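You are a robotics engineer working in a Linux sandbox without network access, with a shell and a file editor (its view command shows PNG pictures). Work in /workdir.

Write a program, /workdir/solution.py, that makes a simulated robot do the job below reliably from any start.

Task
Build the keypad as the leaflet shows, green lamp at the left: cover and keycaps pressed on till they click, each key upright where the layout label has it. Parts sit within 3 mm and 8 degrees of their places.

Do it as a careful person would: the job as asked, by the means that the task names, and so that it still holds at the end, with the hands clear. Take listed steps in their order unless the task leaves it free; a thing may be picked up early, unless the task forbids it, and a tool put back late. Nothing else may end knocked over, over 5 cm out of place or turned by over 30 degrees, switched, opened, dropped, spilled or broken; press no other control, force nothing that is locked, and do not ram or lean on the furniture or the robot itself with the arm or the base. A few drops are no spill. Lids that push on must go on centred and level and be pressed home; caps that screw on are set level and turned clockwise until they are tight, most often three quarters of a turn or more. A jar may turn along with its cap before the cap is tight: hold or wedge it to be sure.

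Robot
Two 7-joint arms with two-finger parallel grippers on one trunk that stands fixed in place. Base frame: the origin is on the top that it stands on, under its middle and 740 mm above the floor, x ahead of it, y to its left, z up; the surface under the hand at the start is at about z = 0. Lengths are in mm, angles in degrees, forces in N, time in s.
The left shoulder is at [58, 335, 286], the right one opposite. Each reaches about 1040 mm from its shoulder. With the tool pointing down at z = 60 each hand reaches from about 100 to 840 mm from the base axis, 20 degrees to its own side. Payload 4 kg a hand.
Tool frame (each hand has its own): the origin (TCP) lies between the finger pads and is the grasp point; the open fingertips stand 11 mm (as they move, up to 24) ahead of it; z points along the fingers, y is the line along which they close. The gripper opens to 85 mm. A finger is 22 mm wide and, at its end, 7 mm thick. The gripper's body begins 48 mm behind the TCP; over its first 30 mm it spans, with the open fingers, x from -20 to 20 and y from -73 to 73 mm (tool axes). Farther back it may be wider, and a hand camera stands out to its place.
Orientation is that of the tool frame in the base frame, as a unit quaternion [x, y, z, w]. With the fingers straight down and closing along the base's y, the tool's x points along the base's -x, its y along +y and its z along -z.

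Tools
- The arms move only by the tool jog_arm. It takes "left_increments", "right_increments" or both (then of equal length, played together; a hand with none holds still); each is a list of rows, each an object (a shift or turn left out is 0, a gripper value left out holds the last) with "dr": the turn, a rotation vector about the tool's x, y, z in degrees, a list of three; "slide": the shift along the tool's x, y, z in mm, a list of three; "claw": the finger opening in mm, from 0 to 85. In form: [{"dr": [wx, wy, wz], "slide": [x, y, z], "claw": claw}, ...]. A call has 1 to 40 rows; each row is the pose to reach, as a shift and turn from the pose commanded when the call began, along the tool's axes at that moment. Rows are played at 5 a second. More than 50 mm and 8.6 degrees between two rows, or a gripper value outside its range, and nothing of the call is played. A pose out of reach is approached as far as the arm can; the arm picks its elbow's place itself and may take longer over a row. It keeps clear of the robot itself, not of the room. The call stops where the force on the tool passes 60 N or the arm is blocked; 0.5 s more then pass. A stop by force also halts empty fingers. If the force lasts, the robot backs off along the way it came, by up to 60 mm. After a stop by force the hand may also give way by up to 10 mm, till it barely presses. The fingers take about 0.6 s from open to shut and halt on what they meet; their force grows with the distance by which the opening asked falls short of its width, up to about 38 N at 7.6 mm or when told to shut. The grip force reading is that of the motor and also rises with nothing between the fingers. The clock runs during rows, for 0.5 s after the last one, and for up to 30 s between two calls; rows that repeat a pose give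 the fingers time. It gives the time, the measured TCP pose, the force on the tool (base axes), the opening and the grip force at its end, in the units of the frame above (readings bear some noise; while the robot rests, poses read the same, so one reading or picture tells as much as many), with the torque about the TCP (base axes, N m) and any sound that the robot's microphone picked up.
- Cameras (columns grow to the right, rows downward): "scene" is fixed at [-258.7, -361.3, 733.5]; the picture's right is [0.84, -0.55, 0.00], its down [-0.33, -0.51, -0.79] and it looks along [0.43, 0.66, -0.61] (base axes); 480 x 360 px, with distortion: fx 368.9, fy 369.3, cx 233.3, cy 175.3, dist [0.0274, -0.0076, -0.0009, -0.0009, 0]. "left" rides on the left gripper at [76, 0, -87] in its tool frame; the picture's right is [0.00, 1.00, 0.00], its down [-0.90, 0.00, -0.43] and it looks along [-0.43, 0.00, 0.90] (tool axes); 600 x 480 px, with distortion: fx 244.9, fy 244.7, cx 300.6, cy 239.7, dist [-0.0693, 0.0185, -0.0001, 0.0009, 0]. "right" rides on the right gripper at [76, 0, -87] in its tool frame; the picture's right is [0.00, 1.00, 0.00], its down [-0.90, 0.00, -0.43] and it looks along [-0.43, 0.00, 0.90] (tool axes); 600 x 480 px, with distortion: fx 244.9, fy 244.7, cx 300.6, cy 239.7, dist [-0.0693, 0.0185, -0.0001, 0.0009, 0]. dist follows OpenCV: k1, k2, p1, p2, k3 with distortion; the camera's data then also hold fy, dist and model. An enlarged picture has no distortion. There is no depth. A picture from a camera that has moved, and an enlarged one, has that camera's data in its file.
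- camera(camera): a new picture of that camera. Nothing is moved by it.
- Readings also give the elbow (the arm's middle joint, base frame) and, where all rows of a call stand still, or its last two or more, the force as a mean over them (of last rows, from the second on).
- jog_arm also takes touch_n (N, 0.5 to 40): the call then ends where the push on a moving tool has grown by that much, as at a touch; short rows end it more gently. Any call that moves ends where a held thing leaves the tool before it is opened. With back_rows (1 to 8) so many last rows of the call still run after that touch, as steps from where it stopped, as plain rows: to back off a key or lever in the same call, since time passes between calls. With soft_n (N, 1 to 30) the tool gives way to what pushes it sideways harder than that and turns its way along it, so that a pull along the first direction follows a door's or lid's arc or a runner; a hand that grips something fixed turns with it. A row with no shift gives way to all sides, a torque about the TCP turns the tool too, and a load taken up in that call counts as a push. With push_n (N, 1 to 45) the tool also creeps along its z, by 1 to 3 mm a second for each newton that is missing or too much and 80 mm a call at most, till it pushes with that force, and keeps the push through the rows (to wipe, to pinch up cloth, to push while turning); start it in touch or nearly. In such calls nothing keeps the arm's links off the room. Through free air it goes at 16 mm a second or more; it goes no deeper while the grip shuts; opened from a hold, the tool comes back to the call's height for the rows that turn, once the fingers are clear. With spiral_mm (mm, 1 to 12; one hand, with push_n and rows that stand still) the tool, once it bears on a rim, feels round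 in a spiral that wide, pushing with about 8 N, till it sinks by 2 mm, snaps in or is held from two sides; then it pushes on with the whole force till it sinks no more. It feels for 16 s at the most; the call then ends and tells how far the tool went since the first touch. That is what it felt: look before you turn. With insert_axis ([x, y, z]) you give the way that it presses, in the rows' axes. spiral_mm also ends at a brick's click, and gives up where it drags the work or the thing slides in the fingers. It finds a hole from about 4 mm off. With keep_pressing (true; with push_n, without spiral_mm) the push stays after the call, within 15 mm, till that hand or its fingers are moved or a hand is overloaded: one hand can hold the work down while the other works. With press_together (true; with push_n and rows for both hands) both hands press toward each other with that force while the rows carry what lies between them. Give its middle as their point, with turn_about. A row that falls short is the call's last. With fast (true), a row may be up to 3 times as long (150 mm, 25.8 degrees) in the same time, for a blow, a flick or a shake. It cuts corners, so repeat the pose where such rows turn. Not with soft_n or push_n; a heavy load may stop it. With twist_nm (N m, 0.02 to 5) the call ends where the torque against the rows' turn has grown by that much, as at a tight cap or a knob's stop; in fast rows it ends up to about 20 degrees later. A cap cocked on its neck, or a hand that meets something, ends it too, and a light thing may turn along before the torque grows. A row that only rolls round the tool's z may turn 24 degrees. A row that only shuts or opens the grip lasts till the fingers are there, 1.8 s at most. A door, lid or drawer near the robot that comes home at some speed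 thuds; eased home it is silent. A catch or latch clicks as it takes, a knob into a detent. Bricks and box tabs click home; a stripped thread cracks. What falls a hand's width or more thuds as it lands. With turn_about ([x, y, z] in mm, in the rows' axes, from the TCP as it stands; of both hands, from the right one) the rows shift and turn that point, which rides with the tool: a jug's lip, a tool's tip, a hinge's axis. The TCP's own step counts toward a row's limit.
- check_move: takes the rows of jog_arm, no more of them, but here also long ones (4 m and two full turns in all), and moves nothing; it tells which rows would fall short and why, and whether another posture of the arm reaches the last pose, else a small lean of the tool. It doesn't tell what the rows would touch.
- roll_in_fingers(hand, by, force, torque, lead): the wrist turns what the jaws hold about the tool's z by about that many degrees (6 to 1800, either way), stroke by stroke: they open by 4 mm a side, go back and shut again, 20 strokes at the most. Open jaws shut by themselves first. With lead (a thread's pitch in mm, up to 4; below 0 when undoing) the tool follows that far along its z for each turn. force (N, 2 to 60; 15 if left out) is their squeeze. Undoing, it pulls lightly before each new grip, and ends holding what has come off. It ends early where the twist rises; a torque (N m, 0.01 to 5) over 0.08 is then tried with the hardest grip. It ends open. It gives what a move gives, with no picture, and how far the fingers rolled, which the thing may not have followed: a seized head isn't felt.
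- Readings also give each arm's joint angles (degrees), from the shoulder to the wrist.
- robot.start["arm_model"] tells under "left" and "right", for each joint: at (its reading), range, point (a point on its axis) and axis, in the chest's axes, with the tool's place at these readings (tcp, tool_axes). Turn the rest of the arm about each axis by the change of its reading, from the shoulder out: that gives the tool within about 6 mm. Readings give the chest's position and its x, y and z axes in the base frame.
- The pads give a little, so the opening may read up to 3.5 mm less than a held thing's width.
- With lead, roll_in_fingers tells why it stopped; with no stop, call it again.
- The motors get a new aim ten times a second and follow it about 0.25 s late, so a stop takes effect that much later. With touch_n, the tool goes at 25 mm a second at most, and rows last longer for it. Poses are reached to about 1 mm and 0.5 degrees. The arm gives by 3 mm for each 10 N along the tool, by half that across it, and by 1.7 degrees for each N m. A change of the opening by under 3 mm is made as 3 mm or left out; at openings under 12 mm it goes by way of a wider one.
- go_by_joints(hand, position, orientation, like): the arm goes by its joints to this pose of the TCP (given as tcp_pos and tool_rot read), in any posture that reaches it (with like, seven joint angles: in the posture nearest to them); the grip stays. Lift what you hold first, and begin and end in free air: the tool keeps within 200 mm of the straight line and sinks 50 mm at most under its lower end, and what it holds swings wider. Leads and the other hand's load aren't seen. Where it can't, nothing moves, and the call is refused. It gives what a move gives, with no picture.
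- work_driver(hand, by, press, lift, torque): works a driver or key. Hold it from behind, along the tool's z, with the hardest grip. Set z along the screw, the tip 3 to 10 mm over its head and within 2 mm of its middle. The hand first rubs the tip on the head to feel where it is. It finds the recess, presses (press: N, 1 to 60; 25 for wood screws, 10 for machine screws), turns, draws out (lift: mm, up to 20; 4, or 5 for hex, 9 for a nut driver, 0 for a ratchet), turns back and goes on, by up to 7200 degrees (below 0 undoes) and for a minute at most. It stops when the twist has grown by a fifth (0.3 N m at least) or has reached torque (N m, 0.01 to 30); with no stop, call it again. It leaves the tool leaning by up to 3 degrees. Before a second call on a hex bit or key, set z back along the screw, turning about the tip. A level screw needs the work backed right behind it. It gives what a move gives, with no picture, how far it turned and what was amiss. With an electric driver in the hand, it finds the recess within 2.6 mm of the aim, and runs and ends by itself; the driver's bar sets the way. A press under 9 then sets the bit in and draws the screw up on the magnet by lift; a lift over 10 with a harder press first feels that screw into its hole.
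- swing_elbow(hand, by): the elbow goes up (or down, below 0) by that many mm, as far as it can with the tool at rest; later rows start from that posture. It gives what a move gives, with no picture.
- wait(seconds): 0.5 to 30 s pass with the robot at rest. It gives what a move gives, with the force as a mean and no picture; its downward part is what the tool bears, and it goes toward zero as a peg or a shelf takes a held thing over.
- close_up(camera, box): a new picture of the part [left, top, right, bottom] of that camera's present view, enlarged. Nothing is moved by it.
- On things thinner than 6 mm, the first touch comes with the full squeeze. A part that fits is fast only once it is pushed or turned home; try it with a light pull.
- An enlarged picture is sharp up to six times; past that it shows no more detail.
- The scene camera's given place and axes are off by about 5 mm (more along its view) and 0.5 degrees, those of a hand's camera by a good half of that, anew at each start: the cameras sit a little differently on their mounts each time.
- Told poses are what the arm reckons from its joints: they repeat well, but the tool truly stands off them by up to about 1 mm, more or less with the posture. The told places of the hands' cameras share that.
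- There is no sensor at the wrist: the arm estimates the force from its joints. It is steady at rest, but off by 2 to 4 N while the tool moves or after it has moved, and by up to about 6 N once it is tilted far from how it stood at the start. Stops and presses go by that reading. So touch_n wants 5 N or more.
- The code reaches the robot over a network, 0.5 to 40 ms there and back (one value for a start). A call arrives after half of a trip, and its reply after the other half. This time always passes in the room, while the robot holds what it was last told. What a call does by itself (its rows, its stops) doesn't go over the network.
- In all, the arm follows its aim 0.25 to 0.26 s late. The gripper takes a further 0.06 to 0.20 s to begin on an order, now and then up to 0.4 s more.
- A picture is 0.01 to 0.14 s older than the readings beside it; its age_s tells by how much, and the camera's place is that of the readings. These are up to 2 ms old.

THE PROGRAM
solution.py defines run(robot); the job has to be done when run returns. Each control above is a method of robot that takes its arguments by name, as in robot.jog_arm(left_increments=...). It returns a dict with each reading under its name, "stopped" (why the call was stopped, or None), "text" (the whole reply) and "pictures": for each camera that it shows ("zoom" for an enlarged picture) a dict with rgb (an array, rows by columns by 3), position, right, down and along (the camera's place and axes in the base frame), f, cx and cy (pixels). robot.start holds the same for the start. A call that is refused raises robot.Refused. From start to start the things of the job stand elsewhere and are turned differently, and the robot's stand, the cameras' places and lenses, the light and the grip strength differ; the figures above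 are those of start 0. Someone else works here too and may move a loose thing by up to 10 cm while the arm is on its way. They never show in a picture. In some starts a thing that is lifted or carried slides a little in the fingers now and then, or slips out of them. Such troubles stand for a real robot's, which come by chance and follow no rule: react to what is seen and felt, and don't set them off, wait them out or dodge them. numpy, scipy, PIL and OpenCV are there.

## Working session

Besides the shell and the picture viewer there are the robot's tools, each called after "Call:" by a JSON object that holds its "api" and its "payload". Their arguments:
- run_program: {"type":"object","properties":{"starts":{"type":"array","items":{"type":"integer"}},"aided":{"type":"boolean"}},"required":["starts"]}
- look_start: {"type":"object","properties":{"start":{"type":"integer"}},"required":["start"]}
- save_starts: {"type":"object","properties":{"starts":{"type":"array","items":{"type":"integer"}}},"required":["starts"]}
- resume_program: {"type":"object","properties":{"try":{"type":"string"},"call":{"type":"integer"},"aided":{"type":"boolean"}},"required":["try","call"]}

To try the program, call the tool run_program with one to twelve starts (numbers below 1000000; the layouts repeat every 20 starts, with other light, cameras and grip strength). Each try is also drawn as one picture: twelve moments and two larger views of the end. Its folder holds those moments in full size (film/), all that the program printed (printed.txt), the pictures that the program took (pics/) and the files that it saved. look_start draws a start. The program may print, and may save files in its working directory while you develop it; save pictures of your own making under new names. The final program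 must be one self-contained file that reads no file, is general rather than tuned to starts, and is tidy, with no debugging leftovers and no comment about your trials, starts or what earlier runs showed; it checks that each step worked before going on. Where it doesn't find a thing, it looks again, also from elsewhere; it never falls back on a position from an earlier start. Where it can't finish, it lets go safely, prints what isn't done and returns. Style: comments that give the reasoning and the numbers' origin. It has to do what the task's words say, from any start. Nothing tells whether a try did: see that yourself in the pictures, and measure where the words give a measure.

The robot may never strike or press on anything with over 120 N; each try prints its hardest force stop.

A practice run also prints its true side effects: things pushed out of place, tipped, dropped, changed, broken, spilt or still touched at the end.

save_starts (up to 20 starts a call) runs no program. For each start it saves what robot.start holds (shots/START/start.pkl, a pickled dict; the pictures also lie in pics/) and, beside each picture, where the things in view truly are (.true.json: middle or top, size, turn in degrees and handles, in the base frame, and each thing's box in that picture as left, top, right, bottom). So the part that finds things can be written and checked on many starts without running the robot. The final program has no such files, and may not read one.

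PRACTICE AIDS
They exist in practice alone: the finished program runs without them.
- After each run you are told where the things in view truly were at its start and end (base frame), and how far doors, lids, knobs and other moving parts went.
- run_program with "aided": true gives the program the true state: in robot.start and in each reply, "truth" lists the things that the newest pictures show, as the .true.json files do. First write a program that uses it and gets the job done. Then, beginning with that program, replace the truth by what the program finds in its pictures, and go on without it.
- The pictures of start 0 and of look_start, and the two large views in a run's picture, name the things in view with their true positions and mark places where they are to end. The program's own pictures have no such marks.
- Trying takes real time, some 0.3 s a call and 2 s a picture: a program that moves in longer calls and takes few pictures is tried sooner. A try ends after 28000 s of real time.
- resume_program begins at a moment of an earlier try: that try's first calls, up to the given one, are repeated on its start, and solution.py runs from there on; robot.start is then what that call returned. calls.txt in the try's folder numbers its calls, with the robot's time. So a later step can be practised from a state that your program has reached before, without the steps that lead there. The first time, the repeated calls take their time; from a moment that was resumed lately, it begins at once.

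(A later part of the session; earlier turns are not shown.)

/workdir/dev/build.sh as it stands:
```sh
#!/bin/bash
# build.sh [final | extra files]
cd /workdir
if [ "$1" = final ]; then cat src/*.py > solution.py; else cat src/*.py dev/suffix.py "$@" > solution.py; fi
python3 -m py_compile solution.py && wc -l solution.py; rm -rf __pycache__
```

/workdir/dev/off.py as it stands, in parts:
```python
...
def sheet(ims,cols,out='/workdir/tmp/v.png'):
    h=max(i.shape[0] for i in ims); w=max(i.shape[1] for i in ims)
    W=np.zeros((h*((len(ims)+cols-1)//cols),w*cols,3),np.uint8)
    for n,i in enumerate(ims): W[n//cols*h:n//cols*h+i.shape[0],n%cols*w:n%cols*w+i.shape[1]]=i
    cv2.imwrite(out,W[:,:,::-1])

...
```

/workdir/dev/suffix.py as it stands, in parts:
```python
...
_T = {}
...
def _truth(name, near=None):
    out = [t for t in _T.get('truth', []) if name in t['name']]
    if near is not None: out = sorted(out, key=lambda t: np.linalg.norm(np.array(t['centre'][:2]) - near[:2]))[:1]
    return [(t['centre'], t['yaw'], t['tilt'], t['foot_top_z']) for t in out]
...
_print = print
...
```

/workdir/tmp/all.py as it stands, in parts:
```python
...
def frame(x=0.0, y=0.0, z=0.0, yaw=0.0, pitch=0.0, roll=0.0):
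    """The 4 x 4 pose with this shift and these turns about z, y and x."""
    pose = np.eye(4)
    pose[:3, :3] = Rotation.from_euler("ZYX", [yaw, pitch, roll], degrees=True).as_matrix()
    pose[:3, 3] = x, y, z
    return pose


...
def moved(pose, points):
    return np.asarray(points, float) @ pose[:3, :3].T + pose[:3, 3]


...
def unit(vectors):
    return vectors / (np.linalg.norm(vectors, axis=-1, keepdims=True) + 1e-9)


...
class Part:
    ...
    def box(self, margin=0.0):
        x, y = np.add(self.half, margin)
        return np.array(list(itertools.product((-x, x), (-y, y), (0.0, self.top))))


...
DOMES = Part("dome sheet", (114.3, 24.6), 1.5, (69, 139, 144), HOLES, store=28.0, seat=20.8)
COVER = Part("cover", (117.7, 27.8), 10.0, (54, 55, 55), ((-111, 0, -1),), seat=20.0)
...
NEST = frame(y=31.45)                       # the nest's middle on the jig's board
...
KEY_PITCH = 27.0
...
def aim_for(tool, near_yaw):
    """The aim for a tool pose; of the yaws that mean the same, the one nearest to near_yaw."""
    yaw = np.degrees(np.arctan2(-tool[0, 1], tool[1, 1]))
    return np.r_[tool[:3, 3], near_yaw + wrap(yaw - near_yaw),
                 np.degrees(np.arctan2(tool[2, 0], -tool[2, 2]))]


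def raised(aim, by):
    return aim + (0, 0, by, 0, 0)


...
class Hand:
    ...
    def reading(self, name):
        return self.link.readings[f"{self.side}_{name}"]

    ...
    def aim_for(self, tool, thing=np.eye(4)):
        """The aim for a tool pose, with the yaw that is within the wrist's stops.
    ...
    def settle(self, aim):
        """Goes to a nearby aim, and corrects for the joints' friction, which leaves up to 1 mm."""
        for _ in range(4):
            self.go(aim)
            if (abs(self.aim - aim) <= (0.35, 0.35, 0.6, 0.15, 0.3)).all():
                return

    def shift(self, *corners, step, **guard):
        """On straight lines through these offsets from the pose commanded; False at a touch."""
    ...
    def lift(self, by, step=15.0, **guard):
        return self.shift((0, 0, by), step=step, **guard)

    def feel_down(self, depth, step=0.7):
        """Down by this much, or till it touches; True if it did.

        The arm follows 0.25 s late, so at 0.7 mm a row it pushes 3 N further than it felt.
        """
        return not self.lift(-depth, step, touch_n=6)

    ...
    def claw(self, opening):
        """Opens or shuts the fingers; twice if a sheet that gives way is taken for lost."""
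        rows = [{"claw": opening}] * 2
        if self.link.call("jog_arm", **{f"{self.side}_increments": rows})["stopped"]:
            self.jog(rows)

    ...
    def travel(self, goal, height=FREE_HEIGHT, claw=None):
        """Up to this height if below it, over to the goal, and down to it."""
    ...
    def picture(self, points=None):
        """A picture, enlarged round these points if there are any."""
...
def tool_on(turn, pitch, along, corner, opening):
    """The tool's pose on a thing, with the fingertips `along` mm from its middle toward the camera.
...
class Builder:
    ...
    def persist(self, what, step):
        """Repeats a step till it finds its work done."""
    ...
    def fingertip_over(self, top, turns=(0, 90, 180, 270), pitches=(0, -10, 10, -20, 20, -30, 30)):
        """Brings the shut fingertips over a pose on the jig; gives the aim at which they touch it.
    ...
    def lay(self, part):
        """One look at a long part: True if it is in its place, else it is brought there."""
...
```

Call:
{"api": "resume_program", "payload": {"try": "053_start37", "call": 126, "aided": true}}

```text
start 37: the program ran to its end; ended at 420 s after 111 calls; force stops 0; side effects: none; picture: runs/055_start37/film.png
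truly, at the start (base frame, mm): keypad back plate middle [123.0, 646.0, 7.0], turned -101.0 degrees; keypad circuit sheet middle [432.0, 680.0, 28.0], turned -91.0 degrees; rubber dome sheet middle [350.0, 684.0, 31.0], turned -89.0 degrees; keypad cover middle [441.0, 368.0, 8.0], turned -89.0 degrees; keycap middle [323.0, -5.0, 12.0], turned -71.0 degrees; keycap middle [279.0, -22.0, 12.0], turned -65.0 degrees; keycap middle [371.0, 14.0, 12.0], turned -67.0 degrees; keycap middle [242.0, 74.0, 12.0], turned -73.0 degrees; keycap middle [417.0, 29.0, 12.0], turned -67.0 degrees; keycap middle [336.0, 106.0, 12.0], turned -64.0 degrees; keycap middle [352.0, 59.0, 12.0], turned -67.0 degrees; keycap middle [259.0, 28.0, 12.0], turned -71.0 degrees; keycap middle [271.0, 138.0, 12.0], turned -65.0 degrees; keycap middle [364.0, 172.0, 12.0], turned -67.0 degrees; keycap middle [308.0, 44.0, 12.0], turned -73.0 degrees; keycap middle [226.0, 121.0, 12.0], turned -70.0 degrees
truly, at the end (base frame, mm): keypad back plate middle [325.0, 381.0, 19.0], turned -90.0 degrees; keypad circuit sheet middle [324.0, 387.0, 20.0], turned -90.0 degrees; rubber dome sheet middle [324.0, 387.0, 24.0], turned -90.0 degrees; keypad cover middle [441.0, 368.0, 8.0], turned -89.0 degrees; keycap middle [323.0, -5.0, 12.0], turned -71.0 degrees; keycap middle [279.0, -22.0, 12.0], turned -65.0 degrees; keycap middle [371.0, 14.0, 12.0], turned -67.0 degrees; keycap middle [242.0, 74.0, 12.0], turned -73.0 degrees; keycap middle [417.0, 29.0, 12.0], turned -67.0 degrees; keycap middle [336.0, 106.0, 12.0], turned -64.0 degrees; keycap middle [352.0, 59.0, 12.0], turned -67.0 degrees; keycap middle [259.0, 28.0, 12.0], turned -71.0 degrees; keycap middle [271.0, 138.0, 12.0],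 turned -65.0 degrees; keycap middle [364.0, 172.0, 12.0], turned -67.0 degrees; keycap middle [308.0, 44.0, 12.0], turned -73.0 degrees; keycap middle [226.0, 121.0, 12.0], turned -70.0 degrees
7, -0.2] [([324.0, 387.0, 24.0], -90.0, 0, [20.0, 27.0])] [([324.0, 387.0, 20.0], -90.0, 0, [20.0, 21.0])]
52 touch [324.9 388.   46. ] [0.3, 0.6, 5.6] [([324.0, 387.0, 24.0], -90.0, 0, [21.0, 26.0])] [([324.0, 387.0, 20.0], -90.0, 0, [20.0, 21.0])]
53 drag 0 (-3, 0) [325.  390.3  46.4] [1.1, -2.0, 5.9] [([324.0, 388.0, 24.0], -90.0, 0, [21.0, 26.0])] [([324.0, 388.0, 20.0], -90.0, 0, [20.0, 21.0])]
54 up [324.9 391.   58.9] [-0.4, -1.3, -1.4] [([324.0, 388.0, 24.0], -90.0, 0, [20.0, 27.0])] [([324.0, 388.0, 20.0], -90.0, 0, [20.0, 21.0])]
58 touch [325.3 306.7  46.1] [0.1, 0.0, 1.7] [([324.0, 388.0, 24.0], -90.0, 0, [21.0, 27.0])] [([324.0, 388.0, 20.0], -90.0, 0, [20.0, 21.0])]
59 drag 81 (0, 3) [327.1 306.6  46.1] [-1.5, -0.2, 4.6] [([325.0, 388.0, 24.0], -90.0, 0, [21.0, 27.0])] [([324.0, 388.0, 20.0], -90.0, 0, [20.0, 21.0])]
60 up [328.1 306.8  59.3] [0.4, 0.8, -1.2] [([325.0, 388.0, 24.0], -90.0, 0, [20.0, 27.0])] [([324.0, 388.0, 20.0], -90.0, 0, [20.0, 21.0])]
64 touch [325.8 306.9  46.1] [-0.9, 0.6, 1.8] [([325.0, 388.0, 24.0], -90.0, 0, [21.0, 27.0])] [([324.0, 388.0, 20.0], -90.0, 0, [20.0, 21.0])]
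65 drag 81 (0, -3) [324.2 306.4  45.9] [0.9, -0.3, 3.5] [([324.0, 387.0, 24.0], -90.0, 0, [21.0, 27.0])] [([323.0, 388.0, 20.0], -91.0, 0, [20.0, 21.0])]
66 up [323.1 306.3  59.7] [-0.2, 0.6, -1.1] [([324.0, 387.0, 24.0], -90.0, 0, [20.0, 27.0])] [([323.0, 388.0, 20.0], -91.0, 0, [20.0, 21.0])]
70 touch [325.8 306.3  46.1] [-0.1, -0.2, 5.5] [([324.0, 387.0, 24.0], -90.0, 0, [21.0, 27.0])] [([323.0, 388.0, 20.0], -91.0, 0, [20.0, 21.0])]
71 drag 81 (3, 0) [325.8 304.   46.1] [-1.1, 1.1, 5.8] [([324.0, 387.0, 24.0], -90.0, 0, [21.0, 27.0])] [([324.0, 387.0, 20.0], -90.0, 0, [20.0, 21.0])]
72 up [326.  303.5  59. ] [0.5, 0.5, -0.1] [([324.0, 387.0, 24.0], -90.0, 0, [20.0, 27.0])] [([324.0, 387.0, 20.0], -90.0, 0, [20.0, 21.0])]
#111 Traceback (most recent call last):
  File "solution.py", line 1605, in run
    (globals().get('probe') or _run)(rec)
    ~~~~~~~~~~~~~~~~~~~~~~~~~~~~~~~~^^^^^
  File "solution.py", line 1625, in probe
    hand.go(raised(aim, 6)); hand.feel_down(9); st('touch')
    ~~~~~~~^^^^^^^^^^^^^^^^
  File "solution.py", line 837, in go
    return self.follow(self.path(aims, step), claw, **guard)
           ~~~~~~~~~~~^^^^^^^^^^^^^^^^^^^^^^^^^^^^^^^^^^^^^^
  File "solution.py", line 832, in follow
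    raise Setback(f"the {self.side} arm fell short of its aim")
<run_path>.Setback: the left arm fell short of its aim

calls 111 real s 238
```

```bash
cd /workdir && cat > dev/p4.py <<'E'

ME=(-0.43,2.01,-5.18,0.33,-0.03,0.05); JP=(325.4,387.51,0,-90.05)
def probe(robot):
    b = Builder(robot); hand = b.hand
    hand.mount_error = frame(*ME)
    b.jig = hand.jig = frame(*JP) @ np.linalg.inv(NEST); hand.leaflet = 480
    hand.picture()
    def st(tag): _print(_T['n'], tag, hand.aim[:3], hand.reading('force'), hand.reading('width'), hand.reading('grasp_force'), _truth('dome'), _truth('circuit'))
    N = hand.jig @ b.keypad
    aim = hand.aim_for(N @ frame(13.5, 0, DOMES.seat) @ tool_on(0, 0, 0, 2.3, 33))
    hand.travel(raised(aim, 12), claw=48); hand.settle(aim); st('down')
    hand.claw(28); st('grip')
    for k in range(3):
        hand.lift(1.5, step=0.7); st('lift')
    hand.picture(moved(N, COVER.box(22)))
    hand.claw(48); st('open')
    hand.lift(15, step=5); st('up')
E
dev/build.sh dev/p4.py
```

```text
1629 solution.py
```

Call:
{"api": "resume_program", "payload": {"try": "053_start37", "call": 126, "aided": true}}

```text
start 37: the program ran to its end; ended at 211 s after 13 calls; force stops 0; side effects: none; picture: runs/056_start37/film.png
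truly, at the start (base frame, mm): keypad back plate middle [123.0, 646.0, 7.0], turned -101.0 degrees; keypad circuit sheet middle [432.0, 680.0, 28.0], turned -91.0 degrees; rubber dome sheet middle [350.0, 684.0, 31.0], turned -89.0 degrees; keypad cover middle [441.0, 368.0, 8.0], turned -89.0 degrees; keycap middle [323.0, -5.0, 12.0], turned -71.0 degrees; keycap middle [279.0, -22.0, 12.0], turned -65.0 degrees; keycap middle [371.0, 14.0, 12.0], turned -67.0 degrees; keycap middle [242.0, 74.0, 12.0], turned -73.0 degrees; keycap middle [417.0, 29.0, 12.0], turned -67.0 degrees; keycap middle [336.0, 106.0, 12.0], turned -64.0 degrees; keycap middle [352.0, 59.0, 12.0], turned -67.0 degrees; keycap middle [259.0, 28.0, 12.0], turned -71.0 degrees; keycap middle [271.0, 138.0, 12.0], turned -65.0 degrees; keycap middle [364.0, 172.0, 12.0], turned -67.0 degrees; keycap middle [308.0, 44.0, 12.0], turned -73.0 degrees; keycap middle [226.0, 121.0, 12.0], turned -70.0 degrees
truly, at the end (base frame, mm): keypad back plate middle [326.0, 382.0, 19.0], turned -90.0 degrees; keypad circuit sheet middle [324.0, 388.0, 20.0], turned -90.0 degrees; rubber dome sheet middle [326.0, 388.0, 24.0], turned -90.0 degrees; keypad cover middle [441.0, 368.0, 8.0], turned -89.0 degrees; keycap middle [323.0, -5.0, 12.0], turned -71.0 degrees; keycap middle [279.0, -22.0, 12.0], turned -65.0 degrees; keycap middle [371.0, 14.0, 12.0], turned -67.0 degrees; keycap middle [242.0, 74.0, 12.0], turned -73.0 degrees; keycap middle [417.0, 29.0, 12.0], turned -67.0 degrees; keycap middle [336.0, 106.0, 12.0], turned -64.0 degrees; keycap middle [352.0, 59.0, 12.0], turned -67.0 degrees; keycap middle [259.0, 28.0, 12.0], turned -71.0 degrees; keycap middle [271.0, 138.0, 12.0],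 turned -65.0 degrees; keycap middle [364.0, 172.0, 12.0], turned -67.0 degrees; keycap middle [308.0, 44.0, 12.0], turned -73.0 degrees; keycap middle [226.0, 121.0, 12.0], turned -70.0 degrees
6 down [325.5 374.2  46.1] [-1.3, 0.2, 0.1] 48.0 0.0 [([325.0, 388.0, 24.0], -90.0, 0, [20.0, 27.0])] [([324.0, 388.0, 20.0], -90.0, 0, [20.0, 21.0])]
7 grip [325.8 374.1  49.7] [-2.2, 0.2, 9.4] 28.0 0.4 [([326.0, 388.0, 24.0], -90.0, 0, [21.0, 26.0])] [([324.0, 388.0, 20.0], -90.0, 0, [20.0, 21.0])]
8 lift [325.7 374.1  49.8] [-1.6, 0.5, 5.6] 28.0 0.6 [([326.0, 388.0, 24.0], -90.0, 0, [21.0, 26.0])] [([324.0, 388.0, 20.0], -90.0, 0, [20.0, 21.0])]
9 lift [325.7 374.1  49.9] [-1.4, 0.6, 2.5] 28.0 0.6 [([326.0, 388.0, 24.0], -90.0, 0, [21.0, 26.0])] [([324.0, 388.0, 20.0], -90.0, 0, [20.0, 21.0])]
10 lift [325.5 373.9  51. ] [-0.8, -1.0, -0.8] 28.0 0.1 [([326.0, 388.0, 24.0], -90.0, 0, [20.0, 27.0])] [([324.0, 388.0, 20.0], -90.0, 0, [20.0, 21.0])]
12 open [325.5 373.9  50.9] [-0.7, -0.8, -0.8] 48.0 0.1 [([326.0, 388.0, 24.0], -90.0, 0, [20.0, 27.0])] [([324.0, 388.0, 20.0], -90.0, 0, [20.0, 21.0])]
13 up [325.1 374.1  66.2] [0.5, 0.4, -1.0] 48.0 0.0 [([326.0, 388.0, 24.0], -90.0, 0, [20.0, 27.0])] [([324.0, 388.0, 20.0], -90.0, 0, [20.0, 21.0])]
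calls 13 real s 18
```

```bash
cd /workdir && cat > dev/p4.py <<'E'

ME=(-0.43,2.01,-5.18,0.33,-0.03,0.05); JP=(325.4,387.51,0,-90.05)
def probe(robot):
    b = Builder(robot); hand = b.hand
    hand.mount_error = frame(*ME)
    b.jig = hand.jig = frame(*JP) @ np.linalg.inv(NEST); hand.leaflet = 480
    hand.picture()
    def st(tag): _print(_T['n'], tag, hand.aim[:3], hand.reading('force'), hand.reading('width'), hand.reading('grasp_force'), _truth('dome'), _truth('circuit'))
    N = hand.jig @ b.keypad
    aim = hand.aim_for(N @ frame(0, 0, DOMES.seat) @ tool_on(0, 0, 0, 0, 52))
    hand.travel(raised(aim, 12), claw=54); hand.settle(raised(aim, 4)); st('down')
    hand.feel_down(8); st('touch')
    hand.lift(1.2); st('eased')
    hand.claw(46); st('grip')
    for k in range(3):
        hand.lift(1.5, step=0.7); st('lift')
    hand.picture(moved(N, COVER.box(22)))
    hand.claw(56); st('open')
    hand.lift(15, step=5); st('up')
E
dev/build.sh dev/p4.py
```

```text
1631 solution.py
```

Call:
{"api": "resume_program", "payload": {"try": "053_start37", "call": 126, "aided": true}}

```text
start 37: the program ran to its end; ended at 214 s after 15 calls; force stops 0; side effects: none; picture: runs/057_start37/film.png
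truly, at the start (base frame, mm): keypad back plate middle [123.0, 646.0, 7.0], turned -101.0 degrees; keypad circuit sheet middle [432.0, 680.0, 28.0], turned -91.0 degrees; rubber dome sheet middle [350.0, 684.0, 31.0], turned -89.0 degrees; keypad cover middle [441.0, 368.0, 8.0], turned -89.0 degrees; keycap middle [323.0, -5.0, 12.0], turned -71.0 degrees; keycap middle [279.0, -22.0, 12.0], turned -65.0 degrees; keycap middle [371.0, 14.0, 12.0], turned -67.0 degrees; keycap middle [242.0, 74.0, 12.0], turned -73.0 degrees; keycap middle [417.0, 29.0, 12.0], turned -67.0 degrees; keycap middle [336.0, 106.0, 12.0], turned -64.0 degrees; keycap middle [352.0, 59.0, 12.0], turned -67.0 degrees; keycap middle [259.0, 28.0, 12.0], turned -71.0 degrees; keycap middle [271.0, 138.0, 12.0], turned -65.0 degrees; keycap middle [364.0, 172.0, 12.0], turned -67.0 degrees; keycap middle [308.0, 44.0, 12.0], turned -73.0 degrees; keycap middle [226.0, 121.0, 12.0], turned -70.0 degrees
truly, at the end (base frame, mm): keypad back plate middle [326.0, 382.0, 19.0], turned -90.0 degrees; keypad circuit sheet middle [324.0, 388.0, 20.0], turned -90.0 degrees; rubber dome sheet middle [326.0, 388.0, 24.0], turned -90.0 degrees; keypad cover middle [441.0, 368.0, 8.0], turned -89.0 degrees; keycap middle [323.0, -5.0, 12.0], turned -71.0 degrees; keycap middle [279.0, -22.0, 12.0], turned -65.0 degrees; keycap middle [371.0, 14.0, 12.0], turned -67.0 degrees; keycap middle [242.0, 74.0, 12.0], turned -73.0 degrees; keycap middle [417.0, 29.0, 12.0], turned -67.0 degrees; keycap middle [336.0, 106.0, 12.0], turned -64.0 degrees; keycap middle [352.0, 59.0, 12.0], turned -67.0 degrees; keycap middle [259.0, 28.0, 12.0], turned -71.0 degrees; keycap middle [271.0, 138.0, 12.0],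 turned -65.0 degrees; keycap middle [364.0, 172.0, 12.0], turned -67.0 degrees; keycap middle [308.0, 44.0, 12.0], turned -73.0 degrees; keycap middle [226.0, 121.0, 12.0], turned -70.0 degrees
6 down [325.2 387.6  45.5] [-0.9, -0.1, -0.4] 54.1 0.0 [([325.0, 388.0, 24.0], -90.0, 0, [20.0, 27.0])] [([324.0, 388.0, 20.0], -90.0, 0, [20.0, 21.0])]
7 touch [325.9 387.6  40.1] [-0.8, 0.2, 1.5] 54.1 0.6 [([325.0, 388.0, 24.0], -90.0, 0, [21.0, 27.0])] [([324.0, 388.0, 20.0], -90.0, 0, [20.0, 21.0])]
8 eased [325.7 387.5  40.8] [-0.1, 0.4, -0.1] 54.1 0.1 [([325.0, 388.0, 24.0], -90.0, 0, [20.0, 27.0])] [([324.0, 388.0, 20.0], -90.0, 0, [20.0, 21.0])]
9 grip [325.6 387.7  43.5] [-1.0, -0.8, 7.0] 46.1 1.1 [([326.0, 388.0, 24.0], -90.0, 0, [21.0, 26.0])] [([324.0, 388.0, 20.0], -90.0, 0, [20.0, 21.0])]
10 lift [325.6 387.8  43.7] [-0.3, -0.8, 2.8] 46.1 0.8 [([326.0, 388.0, 24.0], -90.0, 0, [21.0, 26.0])] [([324.0, 388.0, 20.0], -90.0, 0, [20.0, 21.0])]
11 lift [325.6 387.9  43.9] [0.0, 0.0, 0.1] 46.1 0.2 [([326.0, 388.0, 24.0], -90.0, 0, [21.0, 27.0])] [([324.0, 388.0, 20.0], -90.0, 0, [20.0, 21.0])]
12 lift [325.7 387.8  45.9] [0.0, 0.3, -1.0] 46.1 0.0 [([326.0, 388.0, 24.0], -90.0, 0, [20.0, 27.0])] [([324.0, 388.0, 20.0], -90.0, 0, [20.0, 21.0])]
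14 open [325.7 387.8  45.8] [0.0, 0.2, -1.0] 56.0 0.0 [([326.0, 388.0, 24.0], -90.0, 0, [20.0, 27.0])] [([324.0, 388.0, 20.0], -90.0, 0, [20.0, 21.0])]
15 up [325.7 387.2  60.7] [0.0, -0.6, -1.6] 56.0 0.0 [([326.0, 388.0, 24.0], -90.0, 0, [20.0, 27.0])] [([324.0, 388.0, 20.0], -90.0, 0, [20.0, 21.0])]
calls 15 real s 23
```

```bash
cd /workdir && cat > dev/p4.py <<'E'

ME=(-0.43,2.01,-5.18,0.33,-0.03,0.05); JP=(325.4,387.51,0,-90.05)
def probe(robot):
    b = Builder(robot); hand = b.hand
    hand.mount_error = frame(*ME)
    b.jig = hand.jig = frame(*JP) @ np.linalg.inv(NEST); hand.leaflet = 480
    hand.picture()
    def st(tag): _print(_T['n'], tag, hand.aim[:3], hand.reading('force'), _truth('dome'))
    def coax(sheet, off):
        _print('off', off)
        lying = b.keypad @ frame(*off[:2], sheet.seat + off[2], *off[3:])
        x = 0 if abs(off[3]) < 0.5 else 3 * KEY_PITCH * np.sign(off[1] * off[3])
        top = lying @ frame(x, 0, sheet.top)
        top = frame(*top[:3, 3])
        way = (moved(b.keypad, (x, 0, 0)) - top[:3, 3]) * (1, 1, 0)
        aim = b.fingertip_over(top, (0, 180) if abs(way[1]) > abs(way[0]) else (90, 270), [0])
        way = hand.jig[:3, :3] @ (way + 2.5 * unit(way))
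        hand.settle(raised(aim, 6))
        hand.lift(-5.5, step=1); st('down')
        hand.shift(way, step=0.5); st('slid')
        hand.lift(20, step=5); st('up')
    b.coax = coax
    b.places[DOMES] = b.hand.jig @ NEST @ frame(z=DOMES.seat)
    b.persist('dome', lambda: b.lay(DOMES)); st('end')
E
dev/build.sh dev/p4.py
```

```text
1636 solution.py
```

Call:
{"api": "resume_program", "payload": {"try": "053_start37", "call": 116, "aided": true}}

```text
start 37: the program ran to its end; ended at 200 s after 17 calls; force stops 0; side effects: none; picture: runs/058_start37/film.png
truly, at the start (base frame, mm): keypad back plate middle [123.0, 646.0, 7.0], turned -101.0 degrees; keypad circuit sheet middle [432.0, 680.0, 28.0], turned -91.0 degrees; rubber dome sheet middle [350.0, 684.0, 31.0], turned -89.0 degrees; keypad cover middle [441.0, 368.0, 8.0], turned -89.0 degrees; keycap middle [323.0, -5.0, 12.0], turned -71.0 degrees; keycap middle [279.0, -22.0, 12.0], turned -65.0 degrees; keycap middle [371.0, 14.0, 12.0], turned -67.0 degrees; keycap middle [242.0, 74.0, 12.0], turned -73.0 degrees; keycap middle [417.0, 29.0, 12.0], turned -67.0 degrees; keycap middle [336.0, 106.0, 12.0], turned -64.0 degrees; keycap middle [352.0, 59.0, 12.0], turned -67.0 degrees; keycap middle [259.0, 28.0, 12.0], turned -71.0 degrees; keycap middle [271.0, 138.0, 12.0], turned -65.0 degrees; keycap middle [364.0, 172.0, 12.0], turned -67.0 degrees; keycap middle [308.0, 44.0, 12.0], turned -73.0 degrees; keycap middle [226.0, 121.0, 12.0], turned -70.0 degrees
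truly, at the end (base frame, mm): keypad back plate middle [325.0, 381.0, 19.0], turned -90.0 degrees; keypad circuit sheet middle [324.0, 387.0, 20.0], turned -90.0 degrees; rubber dome sheet middle [325.0, 387.0, 24.0], turned -90.0 degrees; keypad cover middle [441.0, 368.0, 8.0], turned -89.0 degrees; keycap middle [323.0, -5.0, 12.0], turned -71.0 degrees; keycap middle [279.0, -22.0, 12.0], turned -65.0 degrees; keycap middle [371.0, 14.0, 12.0], turned -67.0 degrees; keycap middle [242.0, 74.0, 12.0], turned -73.0 degrees; keycap middle [417.0, 29.0, 12.0], turned -67.0 degrees; keycap middle [336.0, 106.0, 12.0], turned -64.0 degrees; keycap middle [352.0, 59.0, 12.0], turned -67.0 degrees; keycap middle [259.0, 28.0, 12.0], turned -71.0 degrees; keycap middle [271.0, 138.0, 12.0], turned -65.0 degrees; keycap middle [364.0, 172.0, 12.0], turned -67.0 degrees; keycap middle [308.0, 44.0, 12.0], turned -73.0 degrees; keycap middle [226.0, 121.0, 12.0], turned -70.0 degrees
off [ 1.2   1.33  3.28  0.45 -0.93 -0.13]
12 down [326.3 386.9  50.4] [-0.1, -0.5, -0.2] [([327.0, 387.0, 27.0], -90.0, 2, [21.0, 33.0])]
13 slid [323.4 389.6  49.7] [0.5, -1.7, 0.1] [([325.0, 387.0, 24.0], -90.0, 0, [20.0, 27.0])]
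14 up [323.3 389.6  69.9] [-1.0, 0.4, -0.7] [([325.0, 387.0, 24.0], -90.0, 0, [20.0, 27.0])]
17 end [282.9 386.  108.8] [1.1, -0.2, -0.3] [([325.0, 387.0, 24.0], -90.0, 0, [20.0, 27.0])]
calls 17 real s 19
```

Call:
{"api": "resume_program", "payload": {"try": "053_start37", "call": 106, "aided": true}}

```text
start 37: the program ran to its end; ended at 179 s after 15 calls; force stops 0; side effects: none; picture: runs/059_start37/film.png
truly, at the start (base frame, mm): keypad back plate middle [123.0, 646.0, 7.0], turned -101.0 degrees; keypad circuit sheet middle [432.0, 680.0, 28.0], turned -91.0 degrees; rubber dome sheet middle [350.0, 684.0, 31.0], turned -89.0 degrees; keypad cover middle [441.0, 368.0, 8.0], turned -89.0 degrees; keycap middle [323.0, -5.0, 12.0], turned -71.0 degrees; keycap middle [279.0, -22.0, 12.0], turned -65.0 degrees; keycap middle [371.0, 14.0, 12.0], turned -67.0 degrees; keycap middle [242.0, 74.0, 12.0], turned -73.0 degrees; keycap middle [417.0, 29.0, 12.0], turned -67.0 degrees; keycap middle [336.0, 106.0, 12.0], turned -64.0 degrees; keycap middle [352.0, 59.0, 12.0], turned -67.0 degrees; keycap middle [259.0, 28.0, 12.0], turned -71.0 degrees; keycap middle [271.0, 138.0, 12.0], turned -65.0 degrees; keycap middle [364.0, 172.0, 12.0], turned -67.0 degrees; keycap middle [308.0, 44.0, 12.0], turned -73.0 degrees; keycap middle [226.0, 121.0, 12.0], turned -70.0 degrees
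truly, at the end (base frame, mm): keypad back plate middle [325.0, 381.0, 19.0], turned -90.0 degrees; keypad circuit sheet middle [325.0, 387.0, 20.0], turned -90.0 degrees; rubber dome sheet middle [325.0, 387.0, 24.0], turned -90.0 degrees; keypad cover middle [441.0, 368.0, 8.0], turned -89.0 degrees; keycap middle [323.0, -5.0, 12.0], turned -71.0 degrees; keycap middle [279.0, -22.0, 12.0], turned -65.0 degrees; keycap middle [371.0, 14.0, 12.0], turned -67.0 degrees; keycap middle [242.0, 74.0, 12.0], turned -73.0 degrees; keycap middle [417.0, 29.0, 12.0], turned -67.0 degrees; keycap middle [336.0, 106.0, 12.0], turned -64.0 degrees; keycap middle [352.0, 59.0, 12.0], turned -67.0 degrees; keycap middle [259.0, 28.0, 12.0], turned -71.0 degrees; keycap middle [271.0, 138.0, 12.0], turned -65.0 degrees; keycap middle [364.0, 172.0, 12.0], turned -67.0 degrees; keycap middle [308.0, 44.0, 12.0], turned -73.0 degrees; keycap middle [226.0, 121.0, 12.0], turned -70.0 degrees
off [-1.9  -0.64  4.34  0.03  0.12  9.62]
11 down [324.8 389.5  52.1] [0.8, -1.1, 2.1] [([324.0, 390.0, 28.0], -90.0, 10, [21.0, 35.0])]
12 slid [326.2 384.9  51. ] [-0.4, -0.8, 0.4] [([325.0, 387.0, 24.0], -90.0, 0, [21.0, 26.0])]
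13 up [326.3 384.8  71.6] [0.2, -0.2, -1.0] [([325.0, 387.0, 24.0], -90.0, 0, [21.0, 26.0])]
15 end [280.8 389.1 109.4] [0.3, -1.2, 0.0] [([325.0, 387.0, 24.0], -90.0, 0, [21.0, 26.0])]
calls 15 real s 16
```

```bash
cd /workdir && for r in 048_start27 049_start17 050_start49 051_start45 052_start34; do head -3 runs/$r/calls.txt | cut -c1-200; ls runs/$r; done; for r in 053_start20 053_start24 053_start26 053_start30 053_start32 053_start33 053_start35 053_start38 053_start39 053_start43 046_start16 046_start47 046_start45; do echo $r $(awk '/^   #/{n=$1} /^== laying the circuit/{print n}' runs/$r/log.txt) $(grep -m1 calibrate runs/$r/log.txt | tail -1 | cut -c40-); done
```

```text
1 0.0 s camera
2 0.1 s camera
3 1.3 s swing_elbow
calls.pkl
calls.txt
film
film.png
log.txt
pics
printed.txt
solution.py
1 0.0 s camera
2 0.1 s camera
3 3.6 s jog_arm
calls.pkl
calls.txt
film
film.png
log.txt
pics
printed.txt
solution.py
1 0.1 s camera
2 0.1 s camera
3 3.2 s jog_arm
calls.pkl
calls.txt
film
film.png
log.txt
pics
printed.txt
solution.py
1 0.1 s camera
2 0.1 s camera
3 1.4 s swing_elbow
calls.pkl
calls.txt
film
film.png
log.txt
pics
printed.txt
solution.py
1 0.0 s camera
2 0.1 s camera
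3 3.6 s jog_arm
calls.pkl
calls.txt
film
film.png
log.txt
pics
printed.txt
solution.py
053_start20 #52 .13 0.15] [274.88 336.99 0. -89.96 0. 0. ]
053_start24 #51 .11 -0.32] [325.39 287.77 0. -90.01 0. 0. ]
053_start26 #54 .05 -0.08] [325.35 387.17 0. -90.11 0. 0. ]
053_start30 #68 .18 0.16] [325.15 337.6 0. -89.98 0. 0. ]
053_start32 #78 .27 0.05] [325.21 287.47 0. -90.12 0. 0. ]
053_start33 #87 .2 0.33] [325.05 87.82 0. -89.91 0. 0. ]
053_start35 #61 .12 -0.05] [324.72 287.58 0. -90.09 0. 0. ]
053_start38 #50 .26 0.04] [324.55 387.59 0. -89.98 0. 0. ]
053_start39 #58 . -0.26] [325.26 237.25 0. -90.12 0. 0. ]
053_start43 #57 . 0.46] [324.49 287.04 0. -89.95 0. 0. ]
046_start16 #93 .15 -0.14] [ 324.66 -212.69 0. -90.06 0. 0. ]
046_start47 #141 .19 0.03] [275.06 -61.41 0. -89.92 0. 0. ]
046_start45 #61 .25 0.09] [325.01 -12.67 0. -89.99 0. 0. ]
```

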